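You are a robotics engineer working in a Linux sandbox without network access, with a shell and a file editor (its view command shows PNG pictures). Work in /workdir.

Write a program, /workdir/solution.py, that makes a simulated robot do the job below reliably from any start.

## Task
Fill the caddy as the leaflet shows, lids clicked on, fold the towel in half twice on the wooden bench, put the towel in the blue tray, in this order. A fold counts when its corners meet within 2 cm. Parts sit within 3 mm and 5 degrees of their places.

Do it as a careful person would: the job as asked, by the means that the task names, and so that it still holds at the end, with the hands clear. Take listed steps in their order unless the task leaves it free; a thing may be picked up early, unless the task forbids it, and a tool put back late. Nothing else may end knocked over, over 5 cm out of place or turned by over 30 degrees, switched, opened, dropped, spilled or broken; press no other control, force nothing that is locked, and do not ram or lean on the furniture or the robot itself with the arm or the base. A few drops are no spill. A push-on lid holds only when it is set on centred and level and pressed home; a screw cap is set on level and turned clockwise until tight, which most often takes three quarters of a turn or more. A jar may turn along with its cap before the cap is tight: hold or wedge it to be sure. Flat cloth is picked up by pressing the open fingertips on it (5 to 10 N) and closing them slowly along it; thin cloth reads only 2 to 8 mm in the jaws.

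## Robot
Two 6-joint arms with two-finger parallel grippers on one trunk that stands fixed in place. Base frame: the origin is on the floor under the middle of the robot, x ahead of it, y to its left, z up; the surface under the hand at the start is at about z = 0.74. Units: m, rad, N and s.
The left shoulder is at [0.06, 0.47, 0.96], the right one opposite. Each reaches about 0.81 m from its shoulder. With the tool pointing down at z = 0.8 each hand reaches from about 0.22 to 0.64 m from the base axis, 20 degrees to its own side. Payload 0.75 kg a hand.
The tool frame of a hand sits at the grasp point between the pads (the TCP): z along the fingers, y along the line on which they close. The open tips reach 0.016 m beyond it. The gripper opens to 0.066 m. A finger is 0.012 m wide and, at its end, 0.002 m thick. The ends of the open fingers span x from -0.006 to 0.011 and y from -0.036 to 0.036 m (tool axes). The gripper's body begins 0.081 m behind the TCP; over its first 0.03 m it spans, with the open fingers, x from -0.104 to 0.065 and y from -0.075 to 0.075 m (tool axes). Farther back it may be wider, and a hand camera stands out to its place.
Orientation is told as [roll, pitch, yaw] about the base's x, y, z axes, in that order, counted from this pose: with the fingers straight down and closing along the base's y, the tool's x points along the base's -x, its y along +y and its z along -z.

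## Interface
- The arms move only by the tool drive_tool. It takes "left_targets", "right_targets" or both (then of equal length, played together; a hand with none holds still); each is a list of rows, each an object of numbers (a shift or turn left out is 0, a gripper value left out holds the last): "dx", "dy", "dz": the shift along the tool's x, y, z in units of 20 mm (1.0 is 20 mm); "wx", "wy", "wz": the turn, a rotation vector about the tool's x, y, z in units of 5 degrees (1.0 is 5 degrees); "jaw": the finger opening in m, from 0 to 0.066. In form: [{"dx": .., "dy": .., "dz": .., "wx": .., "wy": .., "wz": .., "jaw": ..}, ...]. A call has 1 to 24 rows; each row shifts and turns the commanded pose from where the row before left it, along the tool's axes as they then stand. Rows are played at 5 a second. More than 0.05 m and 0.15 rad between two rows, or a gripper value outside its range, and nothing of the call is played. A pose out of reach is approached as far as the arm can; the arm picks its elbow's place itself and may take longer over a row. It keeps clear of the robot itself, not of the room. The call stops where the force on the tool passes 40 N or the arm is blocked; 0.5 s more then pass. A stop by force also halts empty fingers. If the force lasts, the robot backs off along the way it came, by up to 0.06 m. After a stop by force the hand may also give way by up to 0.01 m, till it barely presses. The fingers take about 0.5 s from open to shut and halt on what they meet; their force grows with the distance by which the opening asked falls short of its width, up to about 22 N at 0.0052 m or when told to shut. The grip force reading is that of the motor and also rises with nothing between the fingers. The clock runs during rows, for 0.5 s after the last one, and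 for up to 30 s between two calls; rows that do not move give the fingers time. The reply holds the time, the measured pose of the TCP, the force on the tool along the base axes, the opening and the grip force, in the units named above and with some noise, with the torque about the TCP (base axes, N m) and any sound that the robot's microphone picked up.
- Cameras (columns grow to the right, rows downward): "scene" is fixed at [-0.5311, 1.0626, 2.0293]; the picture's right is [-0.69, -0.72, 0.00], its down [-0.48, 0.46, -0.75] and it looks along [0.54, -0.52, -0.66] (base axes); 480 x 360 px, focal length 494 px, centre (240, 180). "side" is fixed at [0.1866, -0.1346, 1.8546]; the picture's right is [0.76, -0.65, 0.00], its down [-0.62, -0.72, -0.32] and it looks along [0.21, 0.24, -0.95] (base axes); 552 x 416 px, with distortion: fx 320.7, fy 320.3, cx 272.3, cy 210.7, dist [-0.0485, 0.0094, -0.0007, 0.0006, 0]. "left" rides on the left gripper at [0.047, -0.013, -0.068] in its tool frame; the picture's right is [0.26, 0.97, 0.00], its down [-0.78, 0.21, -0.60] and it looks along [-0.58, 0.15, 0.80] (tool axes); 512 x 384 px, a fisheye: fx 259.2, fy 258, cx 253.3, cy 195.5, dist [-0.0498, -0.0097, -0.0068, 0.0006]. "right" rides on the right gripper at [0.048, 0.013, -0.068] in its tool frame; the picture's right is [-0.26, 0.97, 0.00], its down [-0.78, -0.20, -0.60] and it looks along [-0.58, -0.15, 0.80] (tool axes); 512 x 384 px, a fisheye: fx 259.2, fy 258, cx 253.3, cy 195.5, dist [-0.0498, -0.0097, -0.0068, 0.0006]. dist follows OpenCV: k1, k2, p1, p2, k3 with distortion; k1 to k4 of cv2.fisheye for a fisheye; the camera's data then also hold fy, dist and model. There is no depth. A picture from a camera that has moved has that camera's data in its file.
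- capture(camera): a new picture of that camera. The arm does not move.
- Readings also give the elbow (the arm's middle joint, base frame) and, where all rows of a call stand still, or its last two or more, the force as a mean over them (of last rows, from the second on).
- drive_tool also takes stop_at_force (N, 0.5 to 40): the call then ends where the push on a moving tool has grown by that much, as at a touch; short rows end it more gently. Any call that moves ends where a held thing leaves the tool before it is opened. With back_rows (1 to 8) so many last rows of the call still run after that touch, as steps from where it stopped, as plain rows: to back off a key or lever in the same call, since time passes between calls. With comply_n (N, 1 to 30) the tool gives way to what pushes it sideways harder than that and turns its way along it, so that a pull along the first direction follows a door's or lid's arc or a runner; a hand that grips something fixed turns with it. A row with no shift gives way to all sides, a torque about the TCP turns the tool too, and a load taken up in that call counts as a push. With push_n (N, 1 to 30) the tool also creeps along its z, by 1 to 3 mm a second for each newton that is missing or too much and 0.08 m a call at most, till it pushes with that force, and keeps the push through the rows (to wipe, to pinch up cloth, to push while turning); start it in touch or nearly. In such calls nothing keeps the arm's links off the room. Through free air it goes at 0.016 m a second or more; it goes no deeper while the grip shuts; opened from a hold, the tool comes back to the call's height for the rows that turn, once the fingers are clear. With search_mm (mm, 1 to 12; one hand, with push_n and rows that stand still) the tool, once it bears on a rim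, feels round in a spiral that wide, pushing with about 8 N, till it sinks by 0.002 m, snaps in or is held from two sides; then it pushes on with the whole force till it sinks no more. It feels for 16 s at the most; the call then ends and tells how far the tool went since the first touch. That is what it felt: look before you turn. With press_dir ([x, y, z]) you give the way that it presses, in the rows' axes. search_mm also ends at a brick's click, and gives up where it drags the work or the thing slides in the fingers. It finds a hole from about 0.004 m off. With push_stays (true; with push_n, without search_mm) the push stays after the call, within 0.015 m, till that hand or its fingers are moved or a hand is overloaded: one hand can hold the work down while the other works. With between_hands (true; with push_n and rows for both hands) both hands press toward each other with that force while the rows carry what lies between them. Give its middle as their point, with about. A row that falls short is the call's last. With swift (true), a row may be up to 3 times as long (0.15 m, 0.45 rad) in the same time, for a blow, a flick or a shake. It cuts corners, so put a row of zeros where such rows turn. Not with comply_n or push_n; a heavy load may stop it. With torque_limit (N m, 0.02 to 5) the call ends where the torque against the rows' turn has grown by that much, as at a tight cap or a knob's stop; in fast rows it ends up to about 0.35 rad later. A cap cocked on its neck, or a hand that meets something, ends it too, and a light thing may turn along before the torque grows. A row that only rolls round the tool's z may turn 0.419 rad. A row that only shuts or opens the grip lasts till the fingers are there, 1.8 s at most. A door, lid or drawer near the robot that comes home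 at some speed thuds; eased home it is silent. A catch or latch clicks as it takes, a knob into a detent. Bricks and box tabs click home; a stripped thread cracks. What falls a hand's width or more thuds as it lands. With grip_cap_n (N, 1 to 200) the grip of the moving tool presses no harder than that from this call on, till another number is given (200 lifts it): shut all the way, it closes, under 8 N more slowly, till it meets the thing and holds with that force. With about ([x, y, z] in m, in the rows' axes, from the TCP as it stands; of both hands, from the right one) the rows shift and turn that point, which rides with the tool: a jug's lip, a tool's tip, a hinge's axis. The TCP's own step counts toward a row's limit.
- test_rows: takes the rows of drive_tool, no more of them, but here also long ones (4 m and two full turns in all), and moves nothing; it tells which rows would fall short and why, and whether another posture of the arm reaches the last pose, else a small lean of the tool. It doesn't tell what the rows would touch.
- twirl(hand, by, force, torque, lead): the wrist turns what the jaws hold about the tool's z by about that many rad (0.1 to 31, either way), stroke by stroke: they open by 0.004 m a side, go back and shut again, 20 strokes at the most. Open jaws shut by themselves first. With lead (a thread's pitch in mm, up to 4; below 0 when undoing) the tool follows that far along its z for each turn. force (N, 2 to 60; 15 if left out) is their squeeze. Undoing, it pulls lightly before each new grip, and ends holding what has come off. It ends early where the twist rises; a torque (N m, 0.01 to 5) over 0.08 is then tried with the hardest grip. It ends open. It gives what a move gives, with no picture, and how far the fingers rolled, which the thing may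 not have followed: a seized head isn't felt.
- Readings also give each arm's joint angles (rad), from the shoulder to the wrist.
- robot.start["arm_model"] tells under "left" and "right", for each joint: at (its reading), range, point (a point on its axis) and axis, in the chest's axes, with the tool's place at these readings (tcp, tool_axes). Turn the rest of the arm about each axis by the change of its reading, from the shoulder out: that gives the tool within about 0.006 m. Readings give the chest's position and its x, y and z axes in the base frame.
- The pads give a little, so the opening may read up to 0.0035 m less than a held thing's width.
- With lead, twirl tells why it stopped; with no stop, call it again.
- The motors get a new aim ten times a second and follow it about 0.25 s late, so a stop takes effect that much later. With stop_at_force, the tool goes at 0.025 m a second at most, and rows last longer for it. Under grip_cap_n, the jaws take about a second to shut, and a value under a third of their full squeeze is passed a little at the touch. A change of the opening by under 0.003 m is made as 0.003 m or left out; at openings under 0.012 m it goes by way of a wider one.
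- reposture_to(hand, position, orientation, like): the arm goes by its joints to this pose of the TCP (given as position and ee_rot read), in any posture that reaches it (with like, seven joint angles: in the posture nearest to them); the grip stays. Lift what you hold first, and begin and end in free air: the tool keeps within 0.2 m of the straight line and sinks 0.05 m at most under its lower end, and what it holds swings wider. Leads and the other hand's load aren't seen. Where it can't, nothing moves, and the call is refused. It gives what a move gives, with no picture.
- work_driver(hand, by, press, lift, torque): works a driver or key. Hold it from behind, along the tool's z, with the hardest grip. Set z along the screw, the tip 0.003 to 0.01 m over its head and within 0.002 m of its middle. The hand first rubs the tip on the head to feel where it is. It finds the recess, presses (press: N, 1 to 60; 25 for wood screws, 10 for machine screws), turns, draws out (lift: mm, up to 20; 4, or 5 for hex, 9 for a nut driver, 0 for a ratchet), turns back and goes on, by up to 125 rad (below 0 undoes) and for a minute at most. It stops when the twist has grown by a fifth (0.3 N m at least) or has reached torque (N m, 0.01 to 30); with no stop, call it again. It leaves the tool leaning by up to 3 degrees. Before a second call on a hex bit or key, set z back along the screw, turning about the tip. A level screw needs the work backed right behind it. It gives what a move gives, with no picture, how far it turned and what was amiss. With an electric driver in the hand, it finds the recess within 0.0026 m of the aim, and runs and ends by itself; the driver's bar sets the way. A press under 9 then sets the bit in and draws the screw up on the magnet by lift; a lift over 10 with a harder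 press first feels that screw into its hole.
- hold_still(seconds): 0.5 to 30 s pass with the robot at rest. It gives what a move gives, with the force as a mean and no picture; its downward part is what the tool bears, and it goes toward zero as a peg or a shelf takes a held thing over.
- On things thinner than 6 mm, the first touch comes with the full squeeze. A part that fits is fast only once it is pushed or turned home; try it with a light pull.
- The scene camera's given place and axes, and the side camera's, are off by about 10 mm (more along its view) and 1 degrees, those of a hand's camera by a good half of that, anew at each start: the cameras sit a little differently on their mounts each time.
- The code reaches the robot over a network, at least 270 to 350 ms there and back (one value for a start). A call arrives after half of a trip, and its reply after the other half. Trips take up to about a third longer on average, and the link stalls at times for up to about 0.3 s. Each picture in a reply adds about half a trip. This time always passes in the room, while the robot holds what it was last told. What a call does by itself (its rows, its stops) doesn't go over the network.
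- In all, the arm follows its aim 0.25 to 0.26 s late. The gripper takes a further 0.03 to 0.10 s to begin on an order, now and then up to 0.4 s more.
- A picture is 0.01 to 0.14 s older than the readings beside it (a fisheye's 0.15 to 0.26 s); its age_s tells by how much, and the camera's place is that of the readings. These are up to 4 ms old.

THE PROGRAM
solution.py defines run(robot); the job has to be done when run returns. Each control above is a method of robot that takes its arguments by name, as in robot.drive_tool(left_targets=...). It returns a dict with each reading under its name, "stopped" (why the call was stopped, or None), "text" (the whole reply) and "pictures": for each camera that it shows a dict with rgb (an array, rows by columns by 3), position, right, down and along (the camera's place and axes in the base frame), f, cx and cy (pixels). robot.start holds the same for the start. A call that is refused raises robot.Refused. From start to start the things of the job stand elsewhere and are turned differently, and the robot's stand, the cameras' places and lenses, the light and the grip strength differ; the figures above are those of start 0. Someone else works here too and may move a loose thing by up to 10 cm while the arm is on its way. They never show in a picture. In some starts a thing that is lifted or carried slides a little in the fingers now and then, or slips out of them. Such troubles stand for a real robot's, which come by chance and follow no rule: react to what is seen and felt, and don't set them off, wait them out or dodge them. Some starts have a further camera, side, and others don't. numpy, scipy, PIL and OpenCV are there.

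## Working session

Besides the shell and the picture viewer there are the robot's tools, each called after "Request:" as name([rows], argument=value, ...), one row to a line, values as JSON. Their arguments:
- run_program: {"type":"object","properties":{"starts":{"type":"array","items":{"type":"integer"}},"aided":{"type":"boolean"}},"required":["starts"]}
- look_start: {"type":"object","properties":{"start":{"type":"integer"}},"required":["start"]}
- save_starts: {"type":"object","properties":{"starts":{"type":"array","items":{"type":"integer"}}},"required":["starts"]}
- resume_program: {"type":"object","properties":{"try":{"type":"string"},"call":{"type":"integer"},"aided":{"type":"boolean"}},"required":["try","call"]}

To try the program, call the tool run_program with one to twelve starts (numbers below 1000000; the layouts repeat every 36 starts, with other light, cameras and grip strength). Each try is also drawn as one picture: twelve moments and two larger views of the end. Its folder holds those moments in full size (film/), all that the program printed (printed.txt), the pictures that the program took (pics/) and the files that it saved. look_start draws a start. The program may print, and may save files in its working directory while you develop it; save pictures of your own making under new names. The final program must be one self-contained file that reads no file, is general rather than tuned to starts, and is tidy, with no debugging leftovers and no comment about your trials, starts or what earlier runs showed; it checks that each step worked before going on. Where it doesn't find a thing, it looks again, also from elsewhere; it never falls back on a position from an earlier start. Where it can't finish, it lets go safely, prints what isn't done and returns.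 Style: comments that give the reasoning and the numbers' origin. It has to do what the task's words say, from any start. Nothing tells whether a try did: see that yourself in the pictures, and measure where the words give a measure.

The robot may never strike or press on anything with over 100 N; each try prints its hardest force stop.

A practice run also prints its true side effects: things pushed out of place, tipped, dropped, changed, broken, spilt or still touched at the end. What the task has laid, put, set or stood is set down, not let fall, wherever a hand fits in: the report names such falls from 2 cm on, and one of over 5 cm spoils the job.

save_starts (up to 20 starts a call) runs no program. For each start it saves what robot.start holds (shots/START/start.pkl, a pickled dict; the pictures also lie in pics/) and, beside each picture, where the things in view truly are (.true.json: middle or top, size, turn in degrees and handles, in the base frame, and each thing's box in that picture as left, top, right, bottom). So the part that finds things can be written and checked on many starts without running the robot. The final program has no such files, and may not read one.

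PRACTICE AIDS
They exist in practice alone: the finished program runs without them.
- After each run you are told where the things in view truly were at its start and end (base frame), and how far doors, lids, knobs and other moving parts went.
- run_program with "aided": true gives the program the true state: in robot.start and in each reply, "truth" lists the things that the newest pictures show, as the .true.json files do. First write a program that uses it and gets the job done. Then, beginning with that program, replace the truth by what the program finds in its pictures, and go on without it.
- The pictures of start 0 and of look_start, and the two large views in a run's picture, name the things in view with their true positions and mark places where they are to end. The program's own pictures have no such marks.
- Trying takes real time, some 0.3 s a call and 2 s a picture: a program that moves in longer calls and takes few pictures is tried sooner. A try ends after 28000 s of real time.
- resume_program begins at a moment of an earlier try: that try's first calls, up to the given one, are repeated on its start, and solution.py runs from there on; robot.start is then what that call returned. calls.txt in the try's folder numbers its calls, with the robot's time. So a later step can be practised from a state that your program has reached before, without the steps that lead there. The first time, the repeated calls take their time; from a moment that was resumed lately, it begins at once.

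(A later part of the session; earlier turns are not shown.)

```bash
cd /workdir && ls && wc -l src/*.py solution.py && cmp solution.py dev/build_v9.py && ls runs | tail -15
```

```text
__pycache__
dev
pics
runs
shots
solution.py
src
start0
tab.py
view
   525 src/a_base.py
   111 src/b_calib.py
   261 src/c_shapes.py
    71 src/d_find.py
   132 src/e_clothsee.py
    68 src/f_cloth.py
   315 src/g_towel.py
   513 src/h_caddy.py
    37 src/i_run.py
  1978 solution.py
  4011 total
096_start2129
096_start2130
096_start2131
097_start334
097_start335
097_start336
097_start337
097_start338
097_start339
097_start340
097_start341
097_start342
097_start343
097_start344
097_start345
```

```bash
cd /workdir && cat src/h_caddy.py
```

```text
# ---------------------------------------------------------------- room for the left hand

GRIP_POINT = np.array([0.003, 0, 0.008])    # the middle of the pads, in tool axes
# Boxes round the gripper's body (tool axes, mm): its rail, the bracket across it, the camera, the motor and wrist.
BODY = np.array([[[-30, -75, -111], [30, 75, -74]], [[-104, -30, -140], [65, 30, -81]],
                 [[35, -28, -95], [65, 3, -60]], [[-45, -45, -240], [45, 45, -111]]]) / 1000


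def grip_pose(point, yaw, lean):
    axes = tool_axes(yaw, lean)
    return point - axes @ GRIP_POINT, axes


def yaw_of(axes):
    return angle_of(axes[:, 1]) - 90 * DEG


def hand_gap(points, opening):
    """How far these points (tool axes) are from the hand."""
    body = np.maximum(np.maximum(BODY[:, 0] - points[:, None], points[:, None] - BODY[:, 1]), 0)
    x, y, z = points[:, 0], np.abs(points[:, 1]) - opening / 2, points[:, 2]
    levels, *bounds = FINGER[::-1].T / 1000
    x0, x1, y0, y1 = (np.interp(z, levels, bound) for bound in bounds)
    finger = np.maximum([np.maximum(x0 - x, x - x1), np.maximum(y0 - y, y - y1), z - TIP], 0)
    return np.minimum(np.linalg.norm(body, axis=2).min(1), np.linalg.norm(finger, axis=0))


def surfaces(things):
    return np.vstack([thing.world(thing.hull()) for thing in things])


def room(pose, opening, points, rise=0.0):
    """The least gap from the hand to these points or the bench, in this pose and on the way up from it."""
    position, axes = pose
    points = points[np.linalg.norm((points - position)[:, :2], axis=1) < 0.22] - position
    points = np.vstack([points - UP * z for z in np.arange(0, rise + 1e-6, 0.012)])
    lowest = position[2] + (BODY * axes[2]).min(1).sum(1).min()
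    return hand_gap(points @ axes, opening).min(initial=lowest - BENCH_Z)


def reaches(arm, position, axes, spare=SPARE_REACH):
    """Whether the arm gets to this pose with its elbow up, its wrist well bent and no joint near its end."""
    if arm.spare_reach(position, axes) < spare:
        return False
    wrist = position - axes[:, 2] * arm.hand_length - arm.shoulder
    bearing = angle_of(wrist)
    joints, reached = arm.solve(position, axes, np.array([-bearing, 0.4, 1.4, 0, 1.2, wrap(yaw_of(axes) - bearing)]))
    return (reached and math.hypot(*wrist[:2]) > 0.13 and joints[4] > 0.2 and abs(joints[3]) < 1.1
            and (arm.limits[2:, 0] + 0.12 < joints[2:]).all() and (joints[2:] < arm.limits[2:, 1] - 0.12).all()
            and not arm.meets_body(joints))


def best_yaw(arm, point, lean, usual, opening, points, rise, spare=SPARE_REACH):
    """The most room that the hand can have at this point, up to 10 mm, and the yaw nearest the usual one for it."""
    best = -1.0, None
    for aside in sorted(range(-170, 181, 10), key=abs):
        if best[0] >= 0.010 - abs(aside) * 2e-5:
            break
        position, axes = grip_pose(point, usual + aside * DEG, lean)
        merit = min(room((position, axes), opening, points, rise), 0.010) - abs(aside) * 2e-5
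        if merit > best[0] and reaches(arm, position + UP * rise, axes, spare - 0.01) and reaches(arm, position, axes, spare):
            best = merit, usual + aside * DEG
    return best


def way_over(arm, pose, points, below):
    """Poses that lead up and across to over this one, clear of the points. The load hangs so far below the TCP."""
    (start, first), (end, last) = arm.goal, pose
    # The wrist cannot roll past the way that points back at the shoulder, so it turns the other way round.
    bearings = [angle_of(position - arm.shoulder) for position in (start, end)]
    yaws = [bearing + wrap(yaw_of(axes) - bearing) for bearing, axes in zip(bearings, (first, last))]
    tilts = [turn_of(about_z(-yaw) @ axes @ TOOL_DOWN) for yaw, axes in zip(yaws, (first, last))]
    way = []
    for t in np.linspace(0, 1, 9):
        axes = about_z(yaws[0] + (yaws[1] - yaws[0]) * t) @ turn(tilts[0] + (tilts[1] - tilts[0]) * t) @ TOOL_DOWN
        way.append((start + (end - start) * t, axes))
    under = np.any([np.linalg.norm((points - position)[:, :2], axis=1) < 0.06 for position, _ in way], 0)
    level = min(max(start[2], end[2], points[under, 2].max(initial=BENCH_Z) + below + 0.018), 1.06)
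    while level < 1.05 and min(room((at_height(position, level), axes), OPEN, points) for position, axes in way) < 0.015:
        level += 0.015
    poses = []
    for position, axes in way:
        position = at_height(position, level)
        while arm.spare_reach(position, axes) < 0.002:      # higher up the arm reaches less far
            position = position - unit((position - arm.shoulder) * [1, 1, 0]) * 0.003
        poses.append((position, axes))
    return poses


# ---------------------------------------------------------------- what goes where

class Item:
    """A step of the leaflet: the part, the hole that it goes to, and how it is held and set."""

    def __init__(self, name, outline, colour, hole, grip, rise=0.0, entry=Caddy.TOP - Caddy.FLOOR):
        self.part = Part(name, outline, colour)
        self.place = Caddy.HOLES[hole] + UP * rise    # its foot when home, in the caddy's axes
        self.grip = grip        # the pads hold it this far over its foot
        self.entry = entry      # it starts to enter the hole, or to go over the neck, this far from home
        self.is_lid = rise > 0
        self.wide, self.loose = 2 * self.part.radius + 0.018, 2 * self.part.radius + 0.007    # to take it, to let it go
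        self.rise = self.part.height - grip + 0.025     # so much higher, the fingertips are clear of it
        self.home = False

    def fills(self, opening):
        return -0.004 < opening - 2 * self.part.radius < 0.002     # the pads give a little


def leaflet_steps():
    """As the leaflet shows them, with the label in front: bottles at the back, shakers, then red and blue lids."""
    return ([Item('syrup bottle', BOTTLE, 'orange', 0, 0.062), Item('oil bottle', BOTTLE, 'yellow', 1, 0.062),
             Item('sugar shaker', SHAKER, 'white', 2, 0.040), Item('cocoa shaker', SHAKER, 'brown', 3, 0.040)]
            + [Item('bottle lid', BOTTLE_LID, 'red', hole, 0.020, 0.0893, 0.0112) for hole in (0, 1)]
            + [Item('shaker lid', SHAKER_LID, 'blue', hole, 0.0115, 0.0561, 0.008) for hole in (2, 3)])


def label_share(view, caddy, others):
    """How much of the caddy's front is white where the label belongs; None if the view doesn't show that."""
    points = caddy.world([[-caddy.HALF, y, z] for y in np.linspace(-0.04, 0.04, 15) for z in (0.012, 0.017, 0.022)])
    eye = view.camera.position
    pixels = view.camera.project(points)
    shown = (sample(view.clear, pixels, cv2.BORDER_CONSTANT) > 0.99) & unblocked(points, eye, others, 0.003)
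    if caddy.local(eye)[0] > -caddy.HALF or np.linalg.norm(pixels[21] - pixels[23]) < 2.0 or shown.mean() < 0.4:
        return None
    # The sides lie in shadow, so it is told by its want of colour and not by its brightness.
    return np.mean(sample(view.tint[..., 0], pixels[shown]) < 0.06)


# ---------------------------------------------------------------- filling the caddy

# The left hand's lookouts over the parts: place, yaw and lean. All are above the leaflet's ridge.
PART_LOOKOUTS = [((0.54, 0.46, 1.04), 0, 20), ((0.46, 0.50, 1.03), 0, 0), ((0.28, 0.46, 1.03), 0, 0)]
MORE_LOOKOUTS = [((0.40, 0.32, 1.03), 40, 0), ((0.56, 0.34, 1.04), 30, 15), ((0.55, 0.58, 1.04), -30, 15),
                 ((0.38, 0.60, 1.03), -30, 0)]
# Leans for a grip, best first, and the reach to be spared with each. The farthest parts need the last ones.
LEANS = ([(lean * DEG, SPARE_REACH) for lean in (15, 20, 25, 10, 30, 35, 5, 0, 40, 45, 50)]
         + [(lean * DEG, 0.004) for lean in (35, 40, 45, 50, 55, 60)])
UPRIGHT = (0.012, 0.012, 1e-4)      # how far a standing part may seem to be tilted, by the camera's error (rad)
PARTS_AREA = np.array([0.54, 0.42, BENCH_Z]), (0.36, 0.30)     # the bench's left half: middle and half sizes


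class Astray(Trouble):
    """Something isn't where it was last seen: a new look may help."""


class Filler:
    """The left hand's work on the caddy, and what it knows of the things there."""

    def __init__(self, rig):
        self.rig, self.arm, self.items = rig, rig.left, leaflet_steps()
        self.caddy = self.leaflet = None
        self.oriented = False               # whether the caddy's front is known
        self.loose = {}                     # item -> its part where it stands on the bench
        self.item = self.held = None        # what is in the hand, and its part in the tool's axes

    # -------- the things

    def things(self, but=None):
        return [*filter(None, [self.caddy, self.leaflet]), *(part for item, part in self.loose.items() if item is not but)]

    @property
    def load(self):
        """The held part where it now is."""
        return self.held.at(self.arm.position + self.arm.axes @ self.held.foot, self.arm.axes @ self.held.axes)

    @load.setter
    def load(self, part):
        self.held = part.at((part.foot - self.arm.position) @ self.arm.axes, self.arm.axes.T @ part.axes)

    def look_out(self, lookouts):
        views = []
        for place, yaw, lean in lookouts:
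            self.move((np.array(place), tool_axes(yaw * DEG, lean * DEG)), rest=2)
            self.rig.robot.tag='parts'  #D
            views.append(self.rig.look(self.arm))
            if self.item:
                views[-1].hide(surfaces([self.load]))
        return views

    def find_all(self, views):
        """Looks for the caddy and the loose parts in these views. True if all of them are there."""
        middle, slack = PARTS_AREA
        guess = either(self.caddy, FilledCaddy(Caddy(middle), [])).at(middle - AHEAD * 0.1)
        caddy = find_block(views, guess, (0.26, 0.24), 42 * DEG)
        if caddy is None:
            return False
        self.caddy, self.loose = caddy, {}
        wanted = [item for item in self.items if not item.home and item is not self.item]
        # White is the least telling paint, so the sugar comes after all that has a white label.
        for item in sorted(wanted, key=lambda item: (item.is_lid, item.part.colour == 'white')):
            part = find_part(views, item.part, self.things(), middle, slack)
            if part:
                self.loose[item] = part
        return len(self.loose) == len(wanted)

    def look_over(self, views=()):
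        """Finds everything anew, from above."""
        self.rise()
        views = [*views, *self.look_out(PART_LOOKOUTS)]
        if not self.find_all(views):
            self.find_all(views + self.look_out(MORE_LOOKOUTS))
        for t in self.things(): tell(self.rig,'found',t,0,self.rig.robot.truth)  #D

    def find_front(self):
        """Turns the caddy's axes so that the label is in front, looking at one side after the other."""
        if self.caddy is None:
            raise Astray('the caddy is nowhere to be seen')
        for quarter in (0, 2, 1, 3):
            bearing = angle_of(self.caddy.axes[:, 0]) + quarter * 90 * DEG
            caddy, share = self.caddy.at(self.caddy.foot, about_z(bearing)), None
            for aslant in (0, 45, -45, 60, -60):
                yaw, back = bearing + aslant * DEG, 0.05 + abs(aslant) / 900
                pose = grip_pose(at_height(caddy.world([-caddy.HALF, 0, 0]) - along(yaw) * back, 0.93), yaw, 10 * DEG)
                if share is None and reaches(self.arm, *pose) and room(pose, OPEN, surfaces(self.things())) > 0.02:
                    self.travel(pose)
                    self.rig.robot.tag='label'  #D
                    view, others = self.rig.look(self.arm), list(self.loose.values())
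                    found, agrees = fit(view, caddy, others, (0.004, 0.004, 0.002), (0.01, 0.01, 0.02))
                    share = label_share(view, found, others) if agrees > 0.55 else None
                    print('label',quarter,aslant,agrees,share)  #D
            if either(share, 0.0) > 0.4:
                self.caddy, self.oriented = caddy, True
                return
        raise Astray("the caddy's label is nowhere to be seen")

    # -------- moving

    def move(self, *poses, **options):
        self.follow(self.arm.path(*poses, **options))

    def follow(self, rows, free=True):
        arm, item = self.arm, self.item
        done = self.rig.play({arm: rows}, free)
        if item and not item.fills(arm.opening):
            show(self.rig,arm,'LOST')  #D
            self.item = self.held = None
            self.rig.grip([arm], [item.wide] * 3)
            raise Astray(f'the {item.part.name} slipped out of the fingers')
        if not done and 'out of reach' not in self.rig.text:
            raise Astray('the left hand met something')

    def travel(self, pose, jaw=None):
        below = -(self.arm.axes @ self.held.foot)[2] if self.item else TIP
        poses = way_over(self.arm, pose, surfaces(self.things()), below)
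        self.move(*poses, pose, step=0.03, jaw=jaw, rest=2)

    def rise(self):
        """Goes straight up, over everything on the bench."""
        position, axes = self.arm.goal
        if position[2] < 1.0:
            self.move(way_over(self.arm, (at_height(position, 1.02), axes), np.zeros((0, 3)), 0)[-1], rest=0)

    def sink(self, pose, heights):
        """Comes down to so high over the pose, step by step.

        A joint that turns back sticks for 2 to 4 mm, but steps that all go down bring the miss under 1 mm.
        """
        for height in heights:
            for _ in range(3):
                self.move((pose[0] + UP * height, pose[1]), step=0.012)
                if self.arm.position[2] < pose[0][2] + height * 1.2 + 0.0018:
                    break

    def press(self, pose, height, push=0.0):
        """Takes the load down to so high over the pose, where it may meet something. Returns how high it stays."""
        end = pose[0] + UP * height, pose[1]
        self.follow(self.arm.path(end, step=0.005, rest=0) + [(*end, 0.0, push)] * (2 if push else 1), free=False)
        print('   press',round(height,4),push,((self.load.foot-pose[0]-pose[1]@self.held.foot)*1000).round(1),self.arm.force,self.arm.opening)  #D
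        return (self.load.foot - pose[0] - pose[1] @ self.held.foot)[2]

    def holding_over(self, foot, yaw):
        """The pose with this yaw in which the held part stands upright on that foot."""
        axes = tool_axes(yaw, self.lean)
        axes = turn(np.cross(axes @ self.held.axes[:, 2], UP)) @ axes
        return foot - axes @ self.held.foot, axes

    @property
    def lean(self):
        return math.asin(-self.held.axes[0, 2])

    # -------- taking a part

    def set_yaw(self, item, lean):
        """Room and yaw for setting the item in. The camera is best on the caddy's front side, over the low shakers."""
        point = self.caddy.world(item.place) + UP * item.grip
        others = [thing for thing in self.things(item) if thing is not self.caddy] + self.caddy.pieces()
        others = [thing for thing in others if np.linalg.norm((thing.foot - point)[:2]) > 0.01]     # but the lid's vessel
        return best_yaw(self.arm, point, lean, angle_of(self.caddy.axes[:, 0]), item.loose, surfaces(others), 0.06)

    def plan_grip(self, item):
        """Yaw and lean for taking the item, and whether it can go into the caddy in that grip."""
        arm, point, points = self.arm, self.loose[item].world(UP * item.grip), surfaces(self.things(item))
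        plans = []
        for lean, spare in LEANS:
            gap, yaw = best_yaw(arm, point, lean, angle_of(point - arm.shoulder), item.wide, points, item.rise, spare)
            if yaw is None:
                continue
            gap -= abs(lean - LEANS[0][0]) * 0.003
            strain = max(0.0, SPARE_REACH - arm.spare_reach(*grip_pose(point, yaw, lean)))
            plans.append((0.4 * (gap - strain / 5), yaw, lean, False))      # a second grip has to win some room
            if gap > 0.003 and lean < 36 * DEG:
                plans.append((min(gap, self.set_yaw(item, lean)[0] + 0.003), yaw, lean, True))
                if plans[-1][0] > 0.008:
                    break
        if not plans:
            raise Trouble(f'the {item.part.name} is out of reach')
        return max(plans)[1:]

    def pick_up(self, item, yaw, lean):
        part, others = self.loose[item], self.things(item)
        above = grip_pose(part.foot + UP * (item.grip + item.rise), yaw, lean)
        self.travel(above, item.wide)
        self.rig.robot.tag='above'  #D
        view = self.rig.look(self.arm)
        part, agrees = max((fit(view, part, others, (slack, slack, 0.003), UPRIGHT) for slack in (0.004, 0.008)),
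                           key=lambda pair: pair[1])
        tell(self.rig,'above',part,agrees)  #D
        if agrees < 0.58:   # two thirds or more of a part's edges show where it is, half at most where it isn't
            raise Astray(f'the {part.name} has moved')
        for heights in ((0.012, 0.005, 0.0), (0.025, 0.012, 0.005, 0.0), (0.025, 0.012, 0.005, 0.0)):
            self.sink(grip_pose(part.foot + UP * item.grip, yaw, lean), heights)
            self.rig.robot.tag='at'  #D
            part, agrees = fit(self.rig.look(self.arm), part, others, (0.002, 0.002, 0.0015), UPRIGHT)
            tell(self.rig,'at',part,agrees)  #D
            if agrees < 0.5:
                raise Astray(f'the {part.name} has moved')
            self.load = part
            miss = self.held.world(UP * item.grip) - GRIP_POINT
            print('   grip miss',(miss*1000).round(1))  #D
            if (np.abs(miss) < [0.002, 0.0035, 0.0028]).all():
                break
        else:
            raise Astray(f'the fingers do not get round the {part.name}')
        self.rig.grip([self.arm], [item.loose - 0.003, 0, 0, 0])
        self.item, self.held = item, self.held.at(self.held.foot - [0, miss[1], 0])     # the pads centre it
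        del self.loose[item]
        self.move((self.arm.goal[0] + UP * 0.02, None), step=0.01)

    def release(self, gap):
        """Lets go and rises. The fingers share out the gap that they have to the neighbours."""
        item, self.item, self.held = self.item, None, None
        self.rig.grip([self.arm], [item.loose + max(0.0, gap - 0.0035)] * 3)
        self.move((self.arm.goal[0] + UP * item.rise, None), step=0.015)

    def see_load(self, view):
        """Measures how the part sits in the fingers: it may have slid down or swung between the pads."""
        arm = self.arm
        fits = [fit(view, self.load, [], (0.002 * size, 0.0005, 0.003 * size), (0.012, 0.04 * size, 1e-4), arm.axes,
                    arm.position + arm.axes @ GRIP_POINT) for size in (1, 3)]
        part, agrees = fits[1] if fits[1][1] > fits[0][1] + 0.08 else fits[0]
        tell(self.rig,'held',part,agrees); before=self.held  #D
        if agrees > 0.45:
            self.load = part
        print('    slid',((self.held.foot-before.foot)*1000).round(1),round(self.lean/DEG,1),[round(f[1],2) for f in fits])  #D

    def put_down(self):
        """Stands the held part on the nearest free spot of the bench that is within easy reach."""
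        arm, item, points = self.arm, self.item, surfaces(self.things())
        # The towel lies right of y = 0.31; the bench's left edge is 0.65 m from its middle.
        spots = np.mgrid[0.32:0.66:0.02, 0.35:self.rig.bench[1] + 0.60:0.02, BENCH_Z:1].reshape(3, -1).T
        gaps = np.array([np.linalg.norm((points - spot)[:, :2], axis=1).min() for spot in spots])
        # In the most leaned grips the hand is nowhere farther than a few millimetres from the bench itself.
        enough = min(0.006, room(grip_pose(UP * (BENCH_Z + item.grip), 0, self.lean), item.wide, points) - 0.001)
        for spot in spots[np.argsort(np.linalg.norm(spots - self.load.foot, axis=1) + 8 * np.maximum(0.055 - gaps, 0))]:
            gap, yaw = best_yaw(arm, spot + UP * item.grip, self.lean, angle_of(spot - arm.shoulder), item.wide, points, 0.06)
            if gap > enough:
                break
        else:
            raise Trouble(f'there is no room to put the {item.part.name} down')
        self.travel(self.holding_over(spot + UP * 0.03, yaw))
        self.rig.robot.tag='park'  #D
        self.see_load(self.rig.look(arm))
        pose = self.holding_over(spot, yaw)
        self.sink(pose, (0.016, 0.010))
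        for height in (0.004, 0.0, -0.004, -0.008):     # the bench's height is known to some 5 mm only
            if self.press(pose, height) > height + 0.0025:
                break
        self.loose[item] = item.part.at(at_height(self.load.foot, BENCH_Z))
        self.press(pose, (self.load.foot - spot)[2])
        self.release(gap)

    # -------- setting it in

    def sight(self, slack):
        """Where the held part's foot belongs. One picture shows both, so the camera's own error drops out."""
        item, view = self.item, self.rig.look(self.arm)
        self.see_load(view)
        others = [self.load, *self.loose.values()]
        caddy, whole = fit(view, self.caddy, others, slack, (0.012, 0.012, 0.025))
        tell(self.rig,'caddy',caddy,whole)  #D
        # The parts have a millimetre of play in their holes, so the one thing that takes the load is fitted alone.
        place = caddy.world(item.place)
        base, *rest = sorted(caddy.pieces(), key=lambda thing: np.linalg.norm((thing.foot - place)[:2]))
        swing = 1e-4 if item.is_lid else 0.01
        found, agrees = fit(view, base, rest + others, (0.001,) * 3, (0.008, 0.008, swing), pivot=place)
        tell(self.rig,'vessel',found,agrees)  #D
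        if whole < 0.42 or max(whole, agrees) < 0.56:      # in the wrong place, half of the edges agree at most
            raise Astray('the caddy has moved')
        print('   off',((self.load.foot-place)*1000).round(1),'place',place)  #D
        return caddy, found.world(base.local(place)) if agrees > 0.5 else place

    def enter(self, place, yaw, aside):
        """Starts the part into its hole or over its neck. Returns the pose in which it is home, or None if it catches."""
        item = self.item
        # The arm gives outward when it presses, so an aim 1 mm inward is the middle of what goes in.
        aim = place - unit((place - self.arm.shoulder) * [1, 1, 0]) * 0.001 + aside
        pose = self.holding_over(aim, yaw)
        for _ in range(3):
            self.sink(pose, item.entry + np.array([0.009, 0.006, 0.003]))
            print('   gate',((self.load.foot-aim-UP*item.entry)*1000).round(1))  #D
            if np.linalg.norm((self.load.foot - aim)[:2]) < 0.0012:
                break
        depth = min(0.005, item.entry / 2)
        self.press(pose, item.entry - 0.001)
        return pose if self.press(pose, item.entry - depth) < item.entry - depth / 2 else None

    def push_home(self, pose):
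        """True once a lid has clicked, which takes 6 to 16 N, or a vessel stands on its hole's floor."""
        if not self.item.is_lid:
            self.press(pose, 0.005)
            for push in (2, 6):
                if self.press(pose, 0.0, push) < 0.003:
                    return True
            # Close to its own body the robot holds the hand back. What is well in its hole slides home by itself.
            return self.arm.force[2] < 6 and self.press(pose, 0.0) < 0.010
        for push in (4, 10, 16, 22):
            if 'snap' not in self.rig.text:
                self.press(pose, 0.0, push)
        return 'snap' in self.rig.text

    def check_home(self, item, place):
        for _ in range(3):
            self.rig.robot.tag='after'  #D
            part, agrees = fit(self.rig.look(self.arm), item.part.at(place), self.things(), (0.004, 0.004, 0.003), UPRIGHT)
            tell(self.rig,'after',part,agrees)  #D
            if agrees > 0.45:
                item.home = True
                self.caddy.inside = self.caddy.inside + [item.part.at(item.place)]
                return
            self.move((self.arm.goal[0] + UP * 0.015, None), jaw=OPEN, rest=2)     # a finger may still be on it
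        raise Astray(f'the {part.name} has not stayed in its place')

    def set_in(self):
        item = self.item
        gap, yaw = self.set_yaw(item, self.lean)
        print('set',gap,yaw and np.degrees(yaw))  #D
        if gap < 0.001:
            return self.put_down()
        # The first look is from over everything in the caddy, in case that has been moved.
        self.caddy = self.caddy.at(at_height(self.caddy.foot, BENCH_Z))
        place = self.caddy.world(item.place)
        level = max(place[2] + item.entry + 0.035, surfaces([self.caddy])[:, 2].max() + 0.018)
        self.travel(self.holding_over(at_height(place, level), yaw))
        self.rig.robot.tag='over'  #D
        caddy, place = self.sight((0.006, 0.006, 0.003))
        self.caddy = caddy.at(caddy.foot, about_z(angle_of(caddy.axes[:, 0])))
        for attempt in range(6):
            self.sink(self.holding_over(place + UP * item.entry, yaw), (0.022, 0.013))
            caddy, place = self.sight((0.004, 0.004, 0.002))
            # A picture tells little of the distance, so the height stays as first seen.
            self.caddy = caddy.at(at_height(caddy.foot, self.caddy.foot[2]), about_z(angle_of(caddy.axes[:, 0])))
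            pose = self.enter(place, yaw, along(attempt * 2.4) * 0.0012 * (attempt > 1))
            if pose and self.push_home(pose):
                self.press(pose, (self.load.foot - place)[2])   # eases off, so that the hand doesn't jerk on opening
                self.release(gap)
                return self.check_home(item, place)
            print('CAUGHT')  #D
            self.follow(self.arm.path((self.arm.goal[0] + UP * (item.entry + 0.01 - (self.load.foot - place)[2]), None),
                                      step=0.008), free=False)
        self.put_down()

    # -------- the whole step

    def keep_trying(self, step, done):
        """Repeats the step until it is done, looking everything over whenever something has gone astray."""
        trouble = None
        for _ in range(8):
            try:
                if trouble:
                    self.look_over()
                    trouble = None
                step()
            except Astray as error:
                print('ASTRAY',error)  #D
                trouble = error
            if done():
                return
        raise either(trouble, Trouble('a part does not go home'))

    def bring(self, item):
        if self.item is None:
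            if item not in self.loose:
                raise Astray(f'the {item.part.name} is nowhere to be seen')
            yaw, lean, direct = self.plan_grip(item)
            print('plan',item.part.name,self.loose[item].foot,round(yaw/DEG),round(lean/DEG),direct,self.rig.robot.last['t'])  #D
            self.pick_up(item, yaw, lean)
            if not direct:
                return self.put_down()
        self.set_in()

    def get_bearings(self, views):
        """Finds the leaflet, the caddy and the parts, and which way round the caddy stands."""
        self.leaflet = find_block(views, Leaflet(self.rig.bench + [0.2, 0.02, 0]), (0.15, 0.2), 21 * DEG)
        self.look_over(views[::2])
        self.keep_trying(self.find_front, lambda: self.oriented)

    def fill(self):
        self.get_bearings(survey(self.rig))
        for item in self.items:
            self.keep_trying(lambda: self.bring(item), lambda: item.home)
        self.rise()
```

```bash
cd /workdir && cat src/a_base.py
```

```text
import copy
import functools
import math

import cv2
import numpy as np
from scipy.optimize import least_squares
from scipy.spatial.transform import Rotation

DEG = math.pi / 180
UP = np.array([0.0, 0.0, 1.0])
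BENCH_Z = 0.74
OPEN = 0.066    # widest opening of the jaws
TIP = 0.016     # the fingertips reach this far beyond the TCP
TOOL_DOWN = np.diag([-1.0, 1.0, -1.0])
SIDE = {'left': 1, 'right': -1}


class Trouble(Exception):
    """A step cannot be finished; the text says why."""


# ---------------------------------------------------------------- geometry

def turn(vector):
    return cv2.Rodrigues(np.array(vector, float))[0]


def turns(vectors):
    return Rotation.from_rotvec(vectors).as_matrix()


def turn_of(matrix):
    return Rotation.from_matrix(matrix).as_rotvec()


def about_z(angle):
    return turn(UP * angle)


def along(angle):
    return np.array([math.cos(angle), math.sin(angle), 0.0])


def angle_of(vector):
    return math.atan2(vector[1], vector[0])


def wrap(angle, period=2 * math.pi):
    return (angle + period / 2) % period - period / 2


def unit(vector):
    return vector / (np.linalg.norm(vector, axis=-1, keepdims=True) + 1e-12)


def either(found, expected):
    return expected if found is None else found


def at_height(point, z):
    return np.array([point[0], point[1], z])


def tool_axes(yaw=0.0, lean=0.0, towards=None):
    """Fingers down and turned by yaw, then leaned so that they point towards that bearing."""
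    towards = yaw if towards is None else towards
    return turn(np.cross(along(towards), UP) * lean) @ about_z(yaw) @ TOOL_DOWN


def between(first, last, count, jaw):
    """So many rows (position, axes, jaw) that lead evenly from one pose to the other."""
    twist = turn_of(last[1] @ first[1].T)
    return [(first[0] + (last[0] - first[0]) * t, turn(twist * t) @ first[1], jaw)
            for t in np.arange(1, count + 1) / count]


class Camera:
    """A hand camera (OpenCV's fisheye model) at a place."""

    def __init__(self, lens, position, axes):
        self.lens, self.position, self.axes = lens, position, axes
        self.focal = np.array([lens['f'], lens['fy']])
        self.centre = np.array([lens['cx'], lens['cy']])

    def moved(self, shift=0.0, twist=(0.0, 0.0, 0.0)):
        return Camera(self.lens, self.position + shift, turn(twist) @ self.axes)

    def _stretch(self, angle):
        square, k = np.minimum(angle, 1.35) ** 2, self.lens['dist']   # the series fails past 1.35 rad
        return 1 + square * (k[0] + square * (k[1] + square * (k[2] + square * k[3])))

    def project(self, points):
        local = (points - self.position) @ self.axes
        radius = np.hypot(local[..., 0], local[..., 1]) + 1e-12
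        angle = np.arctan2(radius, local[..., 2])
        return local[..., :2] * (angle * self._stretch(angle) / radius)[..., None] * self.focal + self.centre

    def rays(self, pixels):
        flat = (np.asarray(pixels, float) - self.centre) / self.focal
        angle = radius = np.linalg.norm(flat, axis=-1, keepdims=True) + 1e-12
        for _ in range(10):
            angle = radius / self._stretch(angle)
        return np.concatenate([flat * np.sin(angle) / radius, np.cos(angle)], -1) @ self.axes.T

    def on_plane(self, pixels, z=BENCH_Z):
        rays = self.rays(pixels)
        return self.position + rays * (z - self.position[2]) / np.minimum(rays[..., 2:], -1e-3)


def sample(image, pixels, border=cv2.BORDER_REPLICATE):
    """The image's values at these pixel places (any array of them), interpolated."""
    flat = np.asarray(pixels, np.float32).reshape(-1, 2)
    count = len(flat)
    rows = np.resize(flat, (count // 1000 + 1, 1000, 2))    # remap takes under 32767 a side
    values = cv2.remap(image, rows, None, cv2.INTER_LINEAR, borderMode=border)
    return values.reshape(-1, *image.shape[2:])[:count].reshape(pixels.shape[:-1] + image.shape[2:])


def fill_hull(mask, pixels, value=1):
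    corners = np.round(np.clip(pixels, -3000, 3000) * 8).astype(np.int32).reshape(-1, 2)
    cv2.fillConvexPoly(mask, cv2.convexHull(corners), value, shift=3)


def grow(mask, pixels):
    """The mask widened by so many pixels, or narrowed if the number is negative."""
    disc = cv2.getStructuringElement(cv2.MORPH_ELLIPSE, (2 * abs(pixels) + 1,) * 2)
    return (cv2.dilate if pixels > 0 else cv2.erode)(mask.astype(np.uint8), disc) > 0


# ---------------------------------------------------------------- the gripper as its own camera sees it

def finger_edges():
    """Points and directions along the outline of the open fingers' ends, and each one's side."""
    corners = np.array([[[8.61, 1, 16], [14.67, 14.03, -14]],       # mm, tool axes, from the pad's face;
                        [[8.61, 0, 16], [-1.31, 0, 16]],            # measured in the hand cameras' pictures
                        [[-1.31, 0, 16], [-11.78, 2.75, -14]]]) / 1000 + [0, OPEN / 2, 0]
    steps = np.linspace(0.15, 0.85, 9)[:, None]
    points = np.vstack([a + (b - a) * steps for a, b in corners])
    ways = np.repeat(unit(corners[:, 1] - corners[:, 0]) * [[-1], [1], [1]], len(steps), 0)
    mirror = [1, -1, 1]
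    return np.vstack([points * mirror, points]), np.vstack([ways * mirror, ways]), np.repeat([-1, 1], len(points))


def find_mount(picture, side):
    """The camera's true place on the gripper (tool axes), from the black fingers' outline."""
    axes = np.array([[0.256 * side, 0.967, 0], [-0.776, 0.205 * side, -0.596], [-0.576, 0.153 * side, 0.803]]).T
    told = Camera(picture, np.array([0.0475, -0.0126 * side, -0.0685]), Rotation.from_matrix(axes).as_matrix())
    light = cv2.GaussianBlur(picture['rgb'].astype(np.float32), (0, 0), 0.7).max(-1)
    points, ways, sides = finger_edges()

    def outline(x):
        camera = told.moved(x[:3], x[3:])
        pixels = camera.project(points)
        tangent = unit(camera.project(points + ways * 1e-3) - pixels)
        return pixels, tangent[:, ::-1] * [-1, 1] * sides[:, None]

    # Mounts are off by 5 mm or so, which is many pixels at this range: search a grid first.
    grid = np.mgrid[-20:21:2, -20:21:2, -24:25:3].reshape(3, -1).T / 1000
    normals = outline(np.zeros(6))[1][::2]
    pixels = told.project(points[::2] - grid[:, None])
    soft = np.log(cv2.GaussianBlur(light, (0, 0), 1.5) + 15)
    contrast = sample(soft, pixels + 4 * normals) - sample(soft, pixels - 4 * normals)
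    x = np.r_[grid[np.argmax(contrast.sum(1))], 0, 0, 0]
    for span in (8, 4, 2):
        pixels, normals = outline(x)
        steps = np.arange(-span - 1.5, span + 1.51, 0.25)
        profile = sample(light, pixels[:, None] + normals[:, None] * steps[:, None])
        rise = (profile[:, 6:] - profile[:, :-6]) / (profile[:, :-6] + 60) ** 0.3
        found = pixels + normals * steps[3:-3][np.argmax(rise, 1), None]
        x = least_squares(lambda x: np.r_[((outline(x)[0] - found) * normals).sum(1), x[:3] * 43, x[3:] * 250],
                          x, loss='soft_l1', x_scale=1e-3).x
    return told.moved(x[:3], x[3:])


# Sections through a finger from its tip back: z, x from and to, y from and to (mm, from the pad's face).
FINGER = np.array([[16, -1.5, 8.7, 0, 1.5], [-14, -12, 14.8, 2, 14.2], [-42, -21, 25, 5, 29], [-70, -30, 27, 8, 40]])


def finger_sections(opening):
    """Corners of the sections of both fingers (finger, section, corner, xyz) in tool axes."""
    one = np.array([[[x, y + opening * 500, z] for x in (x0, x1) for y in (y0, y1)] for z, x0, x1, y0, y1 in FINGER])
    return np.array([one, one * [1, -1, 1]]) / 1000


def hidden_pixels(mount, opening, shape):
    """Where a hand camera sees its own fingers, or nothing as the lens's circle ends."""
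    mask = np.zeros(shape, np.uint8)
    for finger in finger_sections(opening):
        for a, b in zip(finger, finger[1:]):
            for t in (0, 0.25, 0.5, 0.75):
                fill_hull(mask, mount.project(np.vstack([a + (b - a) * t, a + (b - a) * (t + 0.25)])))
    rows, columns = np.indices(shape)
    return (mask > 0) | (np.hypot(columns - mount.centre[0], rows - mount.centre[1]) > 0.96 * mount.focal[0])


# ---------------------------------------------------------------- the arms

# Friction holds a joint until its command is this far ahead (measured by stepping to and fro).
PLAY = np.array([0.27, 0.40, 0.30, 0.08, 0.06, 0.22]) * DEG
SHOULDER_PLAY = 1.25 * DEG      # for each metre of reach, as the shoulder's friction grows with its load
STIFFNESS = np.array([250, 250, 227, 100, 70, 70])    # N m per rad, measured by pressing on the bench
LOWEST_ELBOW = np.array([0.302, 0.047])     # out and up from the shoulder at that joint's end (from the arm's model)
FOREARM = 0.30
SPARE_REACH = 0.018     # kept for droop and control


def camera_place(picture):
    axes = np.array([picture['right'], picture['down'], picture['along']]).T
    return np.array(picture['position']), Rotation.from_matrix(axes).as_matrix()


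def step_between(first, second):
    """The shift and the turn from one pose to the other, in the axes of the first."""
    return first[1].T @ (second[0] - first[0]), turn_of(first[1].T @ second[1])


def as_row(shift, twist):
    return dict(zip(('dx', 'dy', 'dz', 'wx', 'wy', 'wz'), map(float, (*(shift / 0.02), *(twist / (5 * DEG))))))


class Arm:
    """One arm: its kinematics, its last readings and what is known about their error."""

    def __init__(self, robot, name):
        start = robot.start
        self.robot, self.name, self.side = robot, name, SIDE[name]
        self.shoulder = np.array([0.06, 0.47 * self.side, 0.96])
        model = start['arm_model'][name]
        self.real = [i for i, axis in enumerate(model['axis']) if np.linalg.norm(axis) > 0.5]   # one is a dummy
        self.joint_axes, self.joint_points, self.zero, self.limits = (
            np.array(model[key], float)[self.real] for key in ('axis', 'point', 'at', 'range'))
        chest = np.array(start['chest position'])
        self.joint_points += chest
        self.tool = np.array(model['tcp']) + chest, Rotation.from_matrix(np.array(model['tool_axes']).T).as_matrix()
        self.hand_length = np.linalg.norm(np.cross(self.tool[0] - self.joint_points[4], self.joint_axes[4]))
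        self.mount = find_mount(start['pictures'][name], self.side)
        self.wrist_error = np.zeros(3)
        self.wood = None
        self.read(start)
        position, axes = camera_place(start['pictures'][name])
        self.from_camera = axes.T @ (self.reading[0] - position), axes.T @ self.reading[1]
        self.jaw, self.droop = OPEN, np.zeros(6)
        self.halt()
        self.command = self.reading[0], TOOL_DOWN    # the hands start out told to point straight down

    def read(self, reply):
        def value(key):
            return np.array(reply[f'{self.name}_{key}'], float)
        self.reading = value('position'), Rotation.from_euler('xyz', value('ee_rot')).as_matrix() @ TOOL_DOWN
        self.joints, self.force = value('joint angles')[self.real], value('contact_force')
        self.opening = float(value('opening'))

    def read_camera(self, picture):
        """A picture tells the newest pose; the arm creeps on for a moment after a move."""
        position, axes = camera_place(picture)
        self.reading = position + axes @ self.from_camera[0], axes @ self.from_camera[1]

    def forward(self, joints):
        """The tool's position, axes and Jacobian at these joint angles."""
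        axes, shift, spins, pivots = np.eye(3), np.zeros(3), [], []
        for axis, point, angle in zip(self.joint_axes, self.joint_points, joints - self.zero):
            spins.append(axes @ axis)
            pivots.append(axes @ point + shift)
            step = turn(axis * angle)
            shift, axes = shift + axes @ (point - step @ point), axes @ step
        position = axes @ self.tool[0] + shift
        return position, axes @ self.tool[1], np.vstack([np.cross(spins, position - pivots).T, np.array(spins).T])

    def inverse(self, position, axes, joints):
        """Joint angles near the given ones for this pose, and whether they reach it."""
        for _ in range(30):
            here, facing, jacobian = self.forward(joints)
            error = np.r_[position - here, turn_of(axes @ facing.T)]
            if np.abs(error).max() < 2e-5:
                return joints, True
            step = np.linalg.solve(jacobian.T @ jacobian + 1e-5 * np.eye(6), jacobian.T @ error)
            joints = joints + step / max(1.0, np.abs(step).max() / 0.4)
        return joints, False

    def wrist_axes(self, joints):
        return self.forward(joints)[2][3:, 3:].T

    def skew(self, joints):
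        """The turn from the read to the true tool axes. It acts like offsets of the three wrist joints."""
        first, second, third = map(turn, self.wrist_axes(joints) * self.wrist_error[:, None])
        return first @ second @ third

    @property
    def position(self):
        return self.reading[0]

    @property
    def axes(self):
        return self.skew(self.joints) @ self.reading[1]

    def solve(self, position, axes, joints):
        """The joint readings at which the tool truly has this pose, and whether the arm gets there."""
        for _ in range(2):
            joints, reached = self.inverse(position, self.skew(joints).T @ axes, joints)
        return joints, reached

    def spare_reach(self, position, axes):
        """How much farther out the wrist could go than it is in this true pose."""
        skew = about_z(angle_of(position - self.shoulder) - angle_of(self.position - self.shoulder))
        skew = skew @ self.skew(self.joints) @ skew.T
        wrist = position - skew.T @ axes[:, 2] * self.hand_length - self.shoulder
        wrist = np.array([math.hypot(*wrist[:2]), wrist[2]])
        if angle_of(wrist) > angle_of(LOWEST_ELBOW):
            return np.linalg.norm(LOWEST_ELBOW) + FOREARM - np.linalg.norm(wrist)
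        return FOREARM - np.linalg.norm(wrist - LOWEST_ELBOW) if wrist[0] > LOWEST_ELBOW[0] else FOREARM

    def leaned(self, position, axes, way=None):
        """These axes, with the fingers leaned along that way (or outward) just enough to reach the position."""
        way = unit((position - self.shoulder) * [1, 1, 0]) if way is None else way
        for lean in np.arange(0, 60 * DEG, DEG):
            leaning = turn(np.cross(way, UP) * lean) @ axes
            if self.spare_reach(position, leaning) >= SPARE_REACH:
                break
        return leaning

    def row(self, position, axes, jaw, push=0.0):
        """The drive_tool row to this true pose, pressing down with so many newtons.

        The command leads each joint by its friction, its droop and what it gives under the push.
        """
        joints, _ = self.solve(position, axes, self.aim)
        play = np.maximum(PLAY, np.eye(6)[1] * SHOULDER_PLAY * math.hypot(*(position - self.shoulder)[:2]))
        self.lead = np.clip(self.lead + 20 * (joints - self.aim), -play, play)
        jacobian = self.forward(joints)[2]
        extra = jacobian @ (self.lead + self.droop - push * jacobian[2] / STIFFNESS)
        steps = step_between(self.command, (position + extra[:3], turn(extra[3:]) @ self.skew(joints).T @ axes))
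        # A row may step 0.05 m and 0.15 rad; what is left over goes into the next one.
        shift, twist = (step / max(1.0, np.linalg.norm(step) / most) for step, most in zip(steps, (0.049, 0.147)))
        self.command = self.command[0] + self.command[1] @ shift, self.command[1] @ turn(twist)
        self.aim, self.goal, self.jaw = joints, (position, axes), jaw
        return {**as_row(shift, twist), 'jaw': float(jaw)}

    def meets_body(self, joints):
        """Whether the robot keeps the hand out of this posture, or out of a press from it, to spare its own body."""
        position, axes, _ = self.forward(joints)
        if position[0] > 0.30:
            return False
        poses = [self.command, (np.array([0.36, position[1], 0.95]), axes), (position - [0.009, 0, 0.01], axes)]
        rows = [as_row(*step_between(*pair)) for pair in zip(poses, poses[1:])]
        return "robot's body" in self.robot.test_rows(**{f'{self.name}_targets': rows})['text']

    def learn_droop(self):
        """In free air, whatever the joints miss their aim by is droop, unless the robot has cut a command short."""
        joints, _ = self.inverse(*self.reading, self.joints)
        missed = self.droop + self.aim - joints
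        self.droop, self.aim = np.clip(missed, -3 * DEG, 3 * DEG), joints
        if (missed != self.droop).any():
            extra = self.forward(joints)[2] @ (self.lead + self.droop)
            self.command = self.reading[0] + extra[:3], turn(extra[3:]) @ self.reading[1]

    def halt(self):
        """After a stop the robot takes the measured pose as its command."""
        self.command, self.goal, self.lead = self.reading, (self.position, self.axes), np.zeros(6)
        self.aim, _ = self.inverse(*self.reading, self.joints)

    def path(self, *poses, step=0.035, jaw=None, rest=1):
        """Rows (position, axes, jaw) straight on through these poses; axes of None stay as they are."""
        position, axes = self.goal
        rows = []
        for target, facing in poses:
            twist = np.zeros(3) if facing is None else turn_of(facing @ axes.T)
            count = max(1, math.ceil(np.linalg.norm(target - position) / step), math.ceil(np.linalg.norm(twist) / 0.11))
            rows += between((position, axes), (target, turn(twist) @ axes), count, self.jaw if jaw is None else jaw)
            position, axes, _ = rows[-1]
        return rows + rows[-1:] * rest


# ---------------------------------------------------------------- pictures

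def wood_colour(colours):
    """The yellowest of the common colours on the bench: the towel, tray and leaflet are all bluer than wood."""
    blues = np.arange(-1.2, 0.4, 0.01)
    shares = np.array([np.mean(np.abs(colours[:, 1] - blue) < 0.05) for blue in blues])
    first = np.argmax(shares > min(0.12, 0.9 * shares.max()))
    blue = blues[first + np.argmax(shares[first:first + 15])]
    return np.median(colours[np.abs(colours[:, 1] - blue) < 0.08], 0)


class View:
    """A hand camera's picture with the arm's state at that moment.

    Its tint holds log(R/G), log(B/G) and the mean log brightness, all relative to the bench's wood,
    so that they don't depend on the light or on the camera's colour cast.
    """

    def __init__(self, arm, picture):
        self.arm, self.joints, self.reading, self.opening = arm, arm.joints, arm.reading, arm.opening
        self.rgb = picture['rgb']
        self.hidden = hidden_pixels(arm.mount, arm.opening, self.rgb.shape[:2])
        self.place(arm.axes)
        logs = np.log(cv2.GaussianBlur(self.rgb.astype(np.float32), (0, 0), 0.8) + 8)
        colours = np.dstack([logs[..., 0] - logs[..., 1], logs[..., 2] - logs[..., 1], logs.mean(-1)])
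        if arm.wood is None:
            bench = self.camera.project(np.mgrid[0.3:0.8:0.005, -0.58:0.6:0.005, BENCH_Z:1].reshape(3, -1).T)
            shown = sample((~self.hidden).astype(np.float32), bench, cv2.BORDER_CONSTANT) > 0.99
            arm.wood = wood_colour(sample(colours, bench[shown]))
        self.wood = arm.wood
        for width in (1.3, 1.0, 0.7):
            near = colours[(np.abs(colours - self.wood) < np.array([0.09, 0.15, 0.45]) * width).all(-1) & ~self.hidden]
            if len(near) > 3000:
                self.wood = np.median(near, 0)
        self.tint = (colours - self.wood).astype(np.float32)

    def place(self, axes):
        self.axes = axes
        mount = self.arm.mount
        self.camera = Camera(mount.lens, self.reading[0] + axes @ mount.position, axes @ mount.axes)

    def hide(self, points):
        """Leaves out what lies behind the thing that these points span."""
        mask = self.hidden.astype(np.uint8)
        fill_hull(mask, self.camera.project(points))
        self.hidden = mask > 0

    def clear(self):
        """1 where an edge can be measured: away from the fingers and the picture's rim."""
        return np.pad(~grow(self.hidden, 3)[3:-3, 3:-3], 3).astype(np.float32)

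    def smooth(self):
        return cv2.GaussianBlur(self.rgb.astype(np.float32), (0, 0), 0.7)

    def contrast(self):
        """The colour gradient's products xx, xy and yy, scaled so that faint edges count nearly as much as hard ones."""
        soft = cv2.GaussianBlur(self.smooth, (0, 0), 1.0)
        down, right = np.gradient(soft, axis=(0, 1))
        tensor = np.dstack([(a * b).sum(-1) for a, b in ((right, right), (right, down), (down, down))])
        return tensor * self.clear[..., None] / (np.sqrt(tensor[..., :1] + tensor[..., 2:]) + 3) ** 1.3

    def paints(self):
        """For each paint, 1 where it shows and -1 where it doesn't. The limits hold 98 in 100 of its pixels."""
        red, blue, light = np.moveaxis(self.tint, -1, 0)
        warm = (red > 0.14) & (red < 0.55)
        rules = {'red': red > 0.55,
                 'blue': (red < -0.12) & (blue > 0.58),
                 'yellow': (np.abs(red) < 0.14) & (blue < -0.65) & (light > -1.2),
                 'orange': warm & (blue < -0.8) & (light > blue - 0.05),
                 'brown': warm & (blue < -0.25) & (light < np.minimum(blue - 0.05, -0.8)),
                 'white': (red > -0.36) & (red < -0.03) & (blue > 0.12) & (blue < 0.55) & (light > -0.9),
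                 'caddy': (red + 0.27 * blue > 0.07) & (red < 0.4) & (np.abs(blue) < 0.5) & (light < 0.05),
                 'hollow': light < cv2.GaussianBlur(light, (0, 0), 14) - 0.1,
                 'wood': self.is_wood()}
        return {paint: np.where(rule, 1, -1).astype(np.int8) for paint, rule in rules.items()}

    def is_wood(self):
        red, blue, light = np.moveaxis(self.tint, -1, 0)
        return (np.abs(red) < 0.085) & (np.abs(blue) < 0.17) & (np.abs(light) < 0.6) & ~self.hidden

    def at(self, points, image):
        """What this image of the view holds where these points show; 0 where they cannot be seen."""
        image = np.where(self.hidden if image.ndim == 2 else self.hidden[..., None], 0, image).astype(np.float32)
        return sample(image, self.camera.project(points), cv2.BORDER_CONSTANT)


# ---------------------------------------------------------------- the robot

class Rig:
    """The robot's controls, in true poses."""

    def __init__(self, robot):
        self.robot = robot
        self.left, self.right = self.arms = [Arm(robot, name) for name in SIDE]
        self.text = ''

    def call(self, control, **arguments):
        reply = getattr(self.robot, control)(**arguments)
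        for arm in self.arms:
            arm.read(reply)
        self.text += reply['text']
        return reply

    def play(self, paths, free=True, **options):
        """Plays the arms' paths together. False if the robot stopped short."""
        self.text = ''
        length = max(map(len, paths.values()))
        for first in range(0, length, 24):
            rows = {f'{arm.name}_targets': [arm.row(*path[min(i, len(path) - 1)])
                                            for i in range(first, min(first + 24, length))]
                    for arm, path in paths.items()}
            if self.call('drive_tool', **rows, **options)['stopped'] or 'out of reach' in self.text:
                for arm in paths:
                    arm.halt()
                return False
        if free:
            for arm in paths:
                arm.learn_droop()
        return True

    def move(self, arm, *poses, step=0.035, jaw=None, rest=1, **options):
        return self.play({arm: arm.path(*poses, step=step, jaw=jaw, rest=rest)}, **options)

    def bend_elbows(self):
        """A nearly straight arm can lock straight under drive_tool, so it goes by its joints to a place in free air."""
        for arm in self.arms * 3:   # while it isn't locked, reposture_to also goes straight and can lock it
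            if arm.joints[2] < 0.4:     # rad; the arm is longest at 0.2
                place = [0.30, 0.22 * arm.side, 1.06]
                self.call('reposture_to', hand=arm.name, position=place, orientation=[0.0, 0.0, 0.0],
                          like=[0.8, 0.0, 0.0, 1.6, 0.0, 1.6, 0.8])
                arm.halt()
                arm.command = np.array(place), TOOL_DOWN

    def grip(self, arms, openings):
        """Works the fingers through these openings while the arms stay as they are. False if cut short."""
        self.text = ''
        rows = [{'jaw': float(jaw)} for jaw in openings]
        stopped = self.call('drive_tool', **{f'{arm.name}_targets': rows for arm in arms})['stopped']
        for arm in arms:
            arm.jaw = rows[-1]['jaw']
            if stopped:
                arm.halt()
        return not stopped

    def look(self, arm):
        picture = self.robot.capture(camera=arm.name)['pictures'][arm.name]
        arm.read_camera(picture)
        return View(arm, picture)
```

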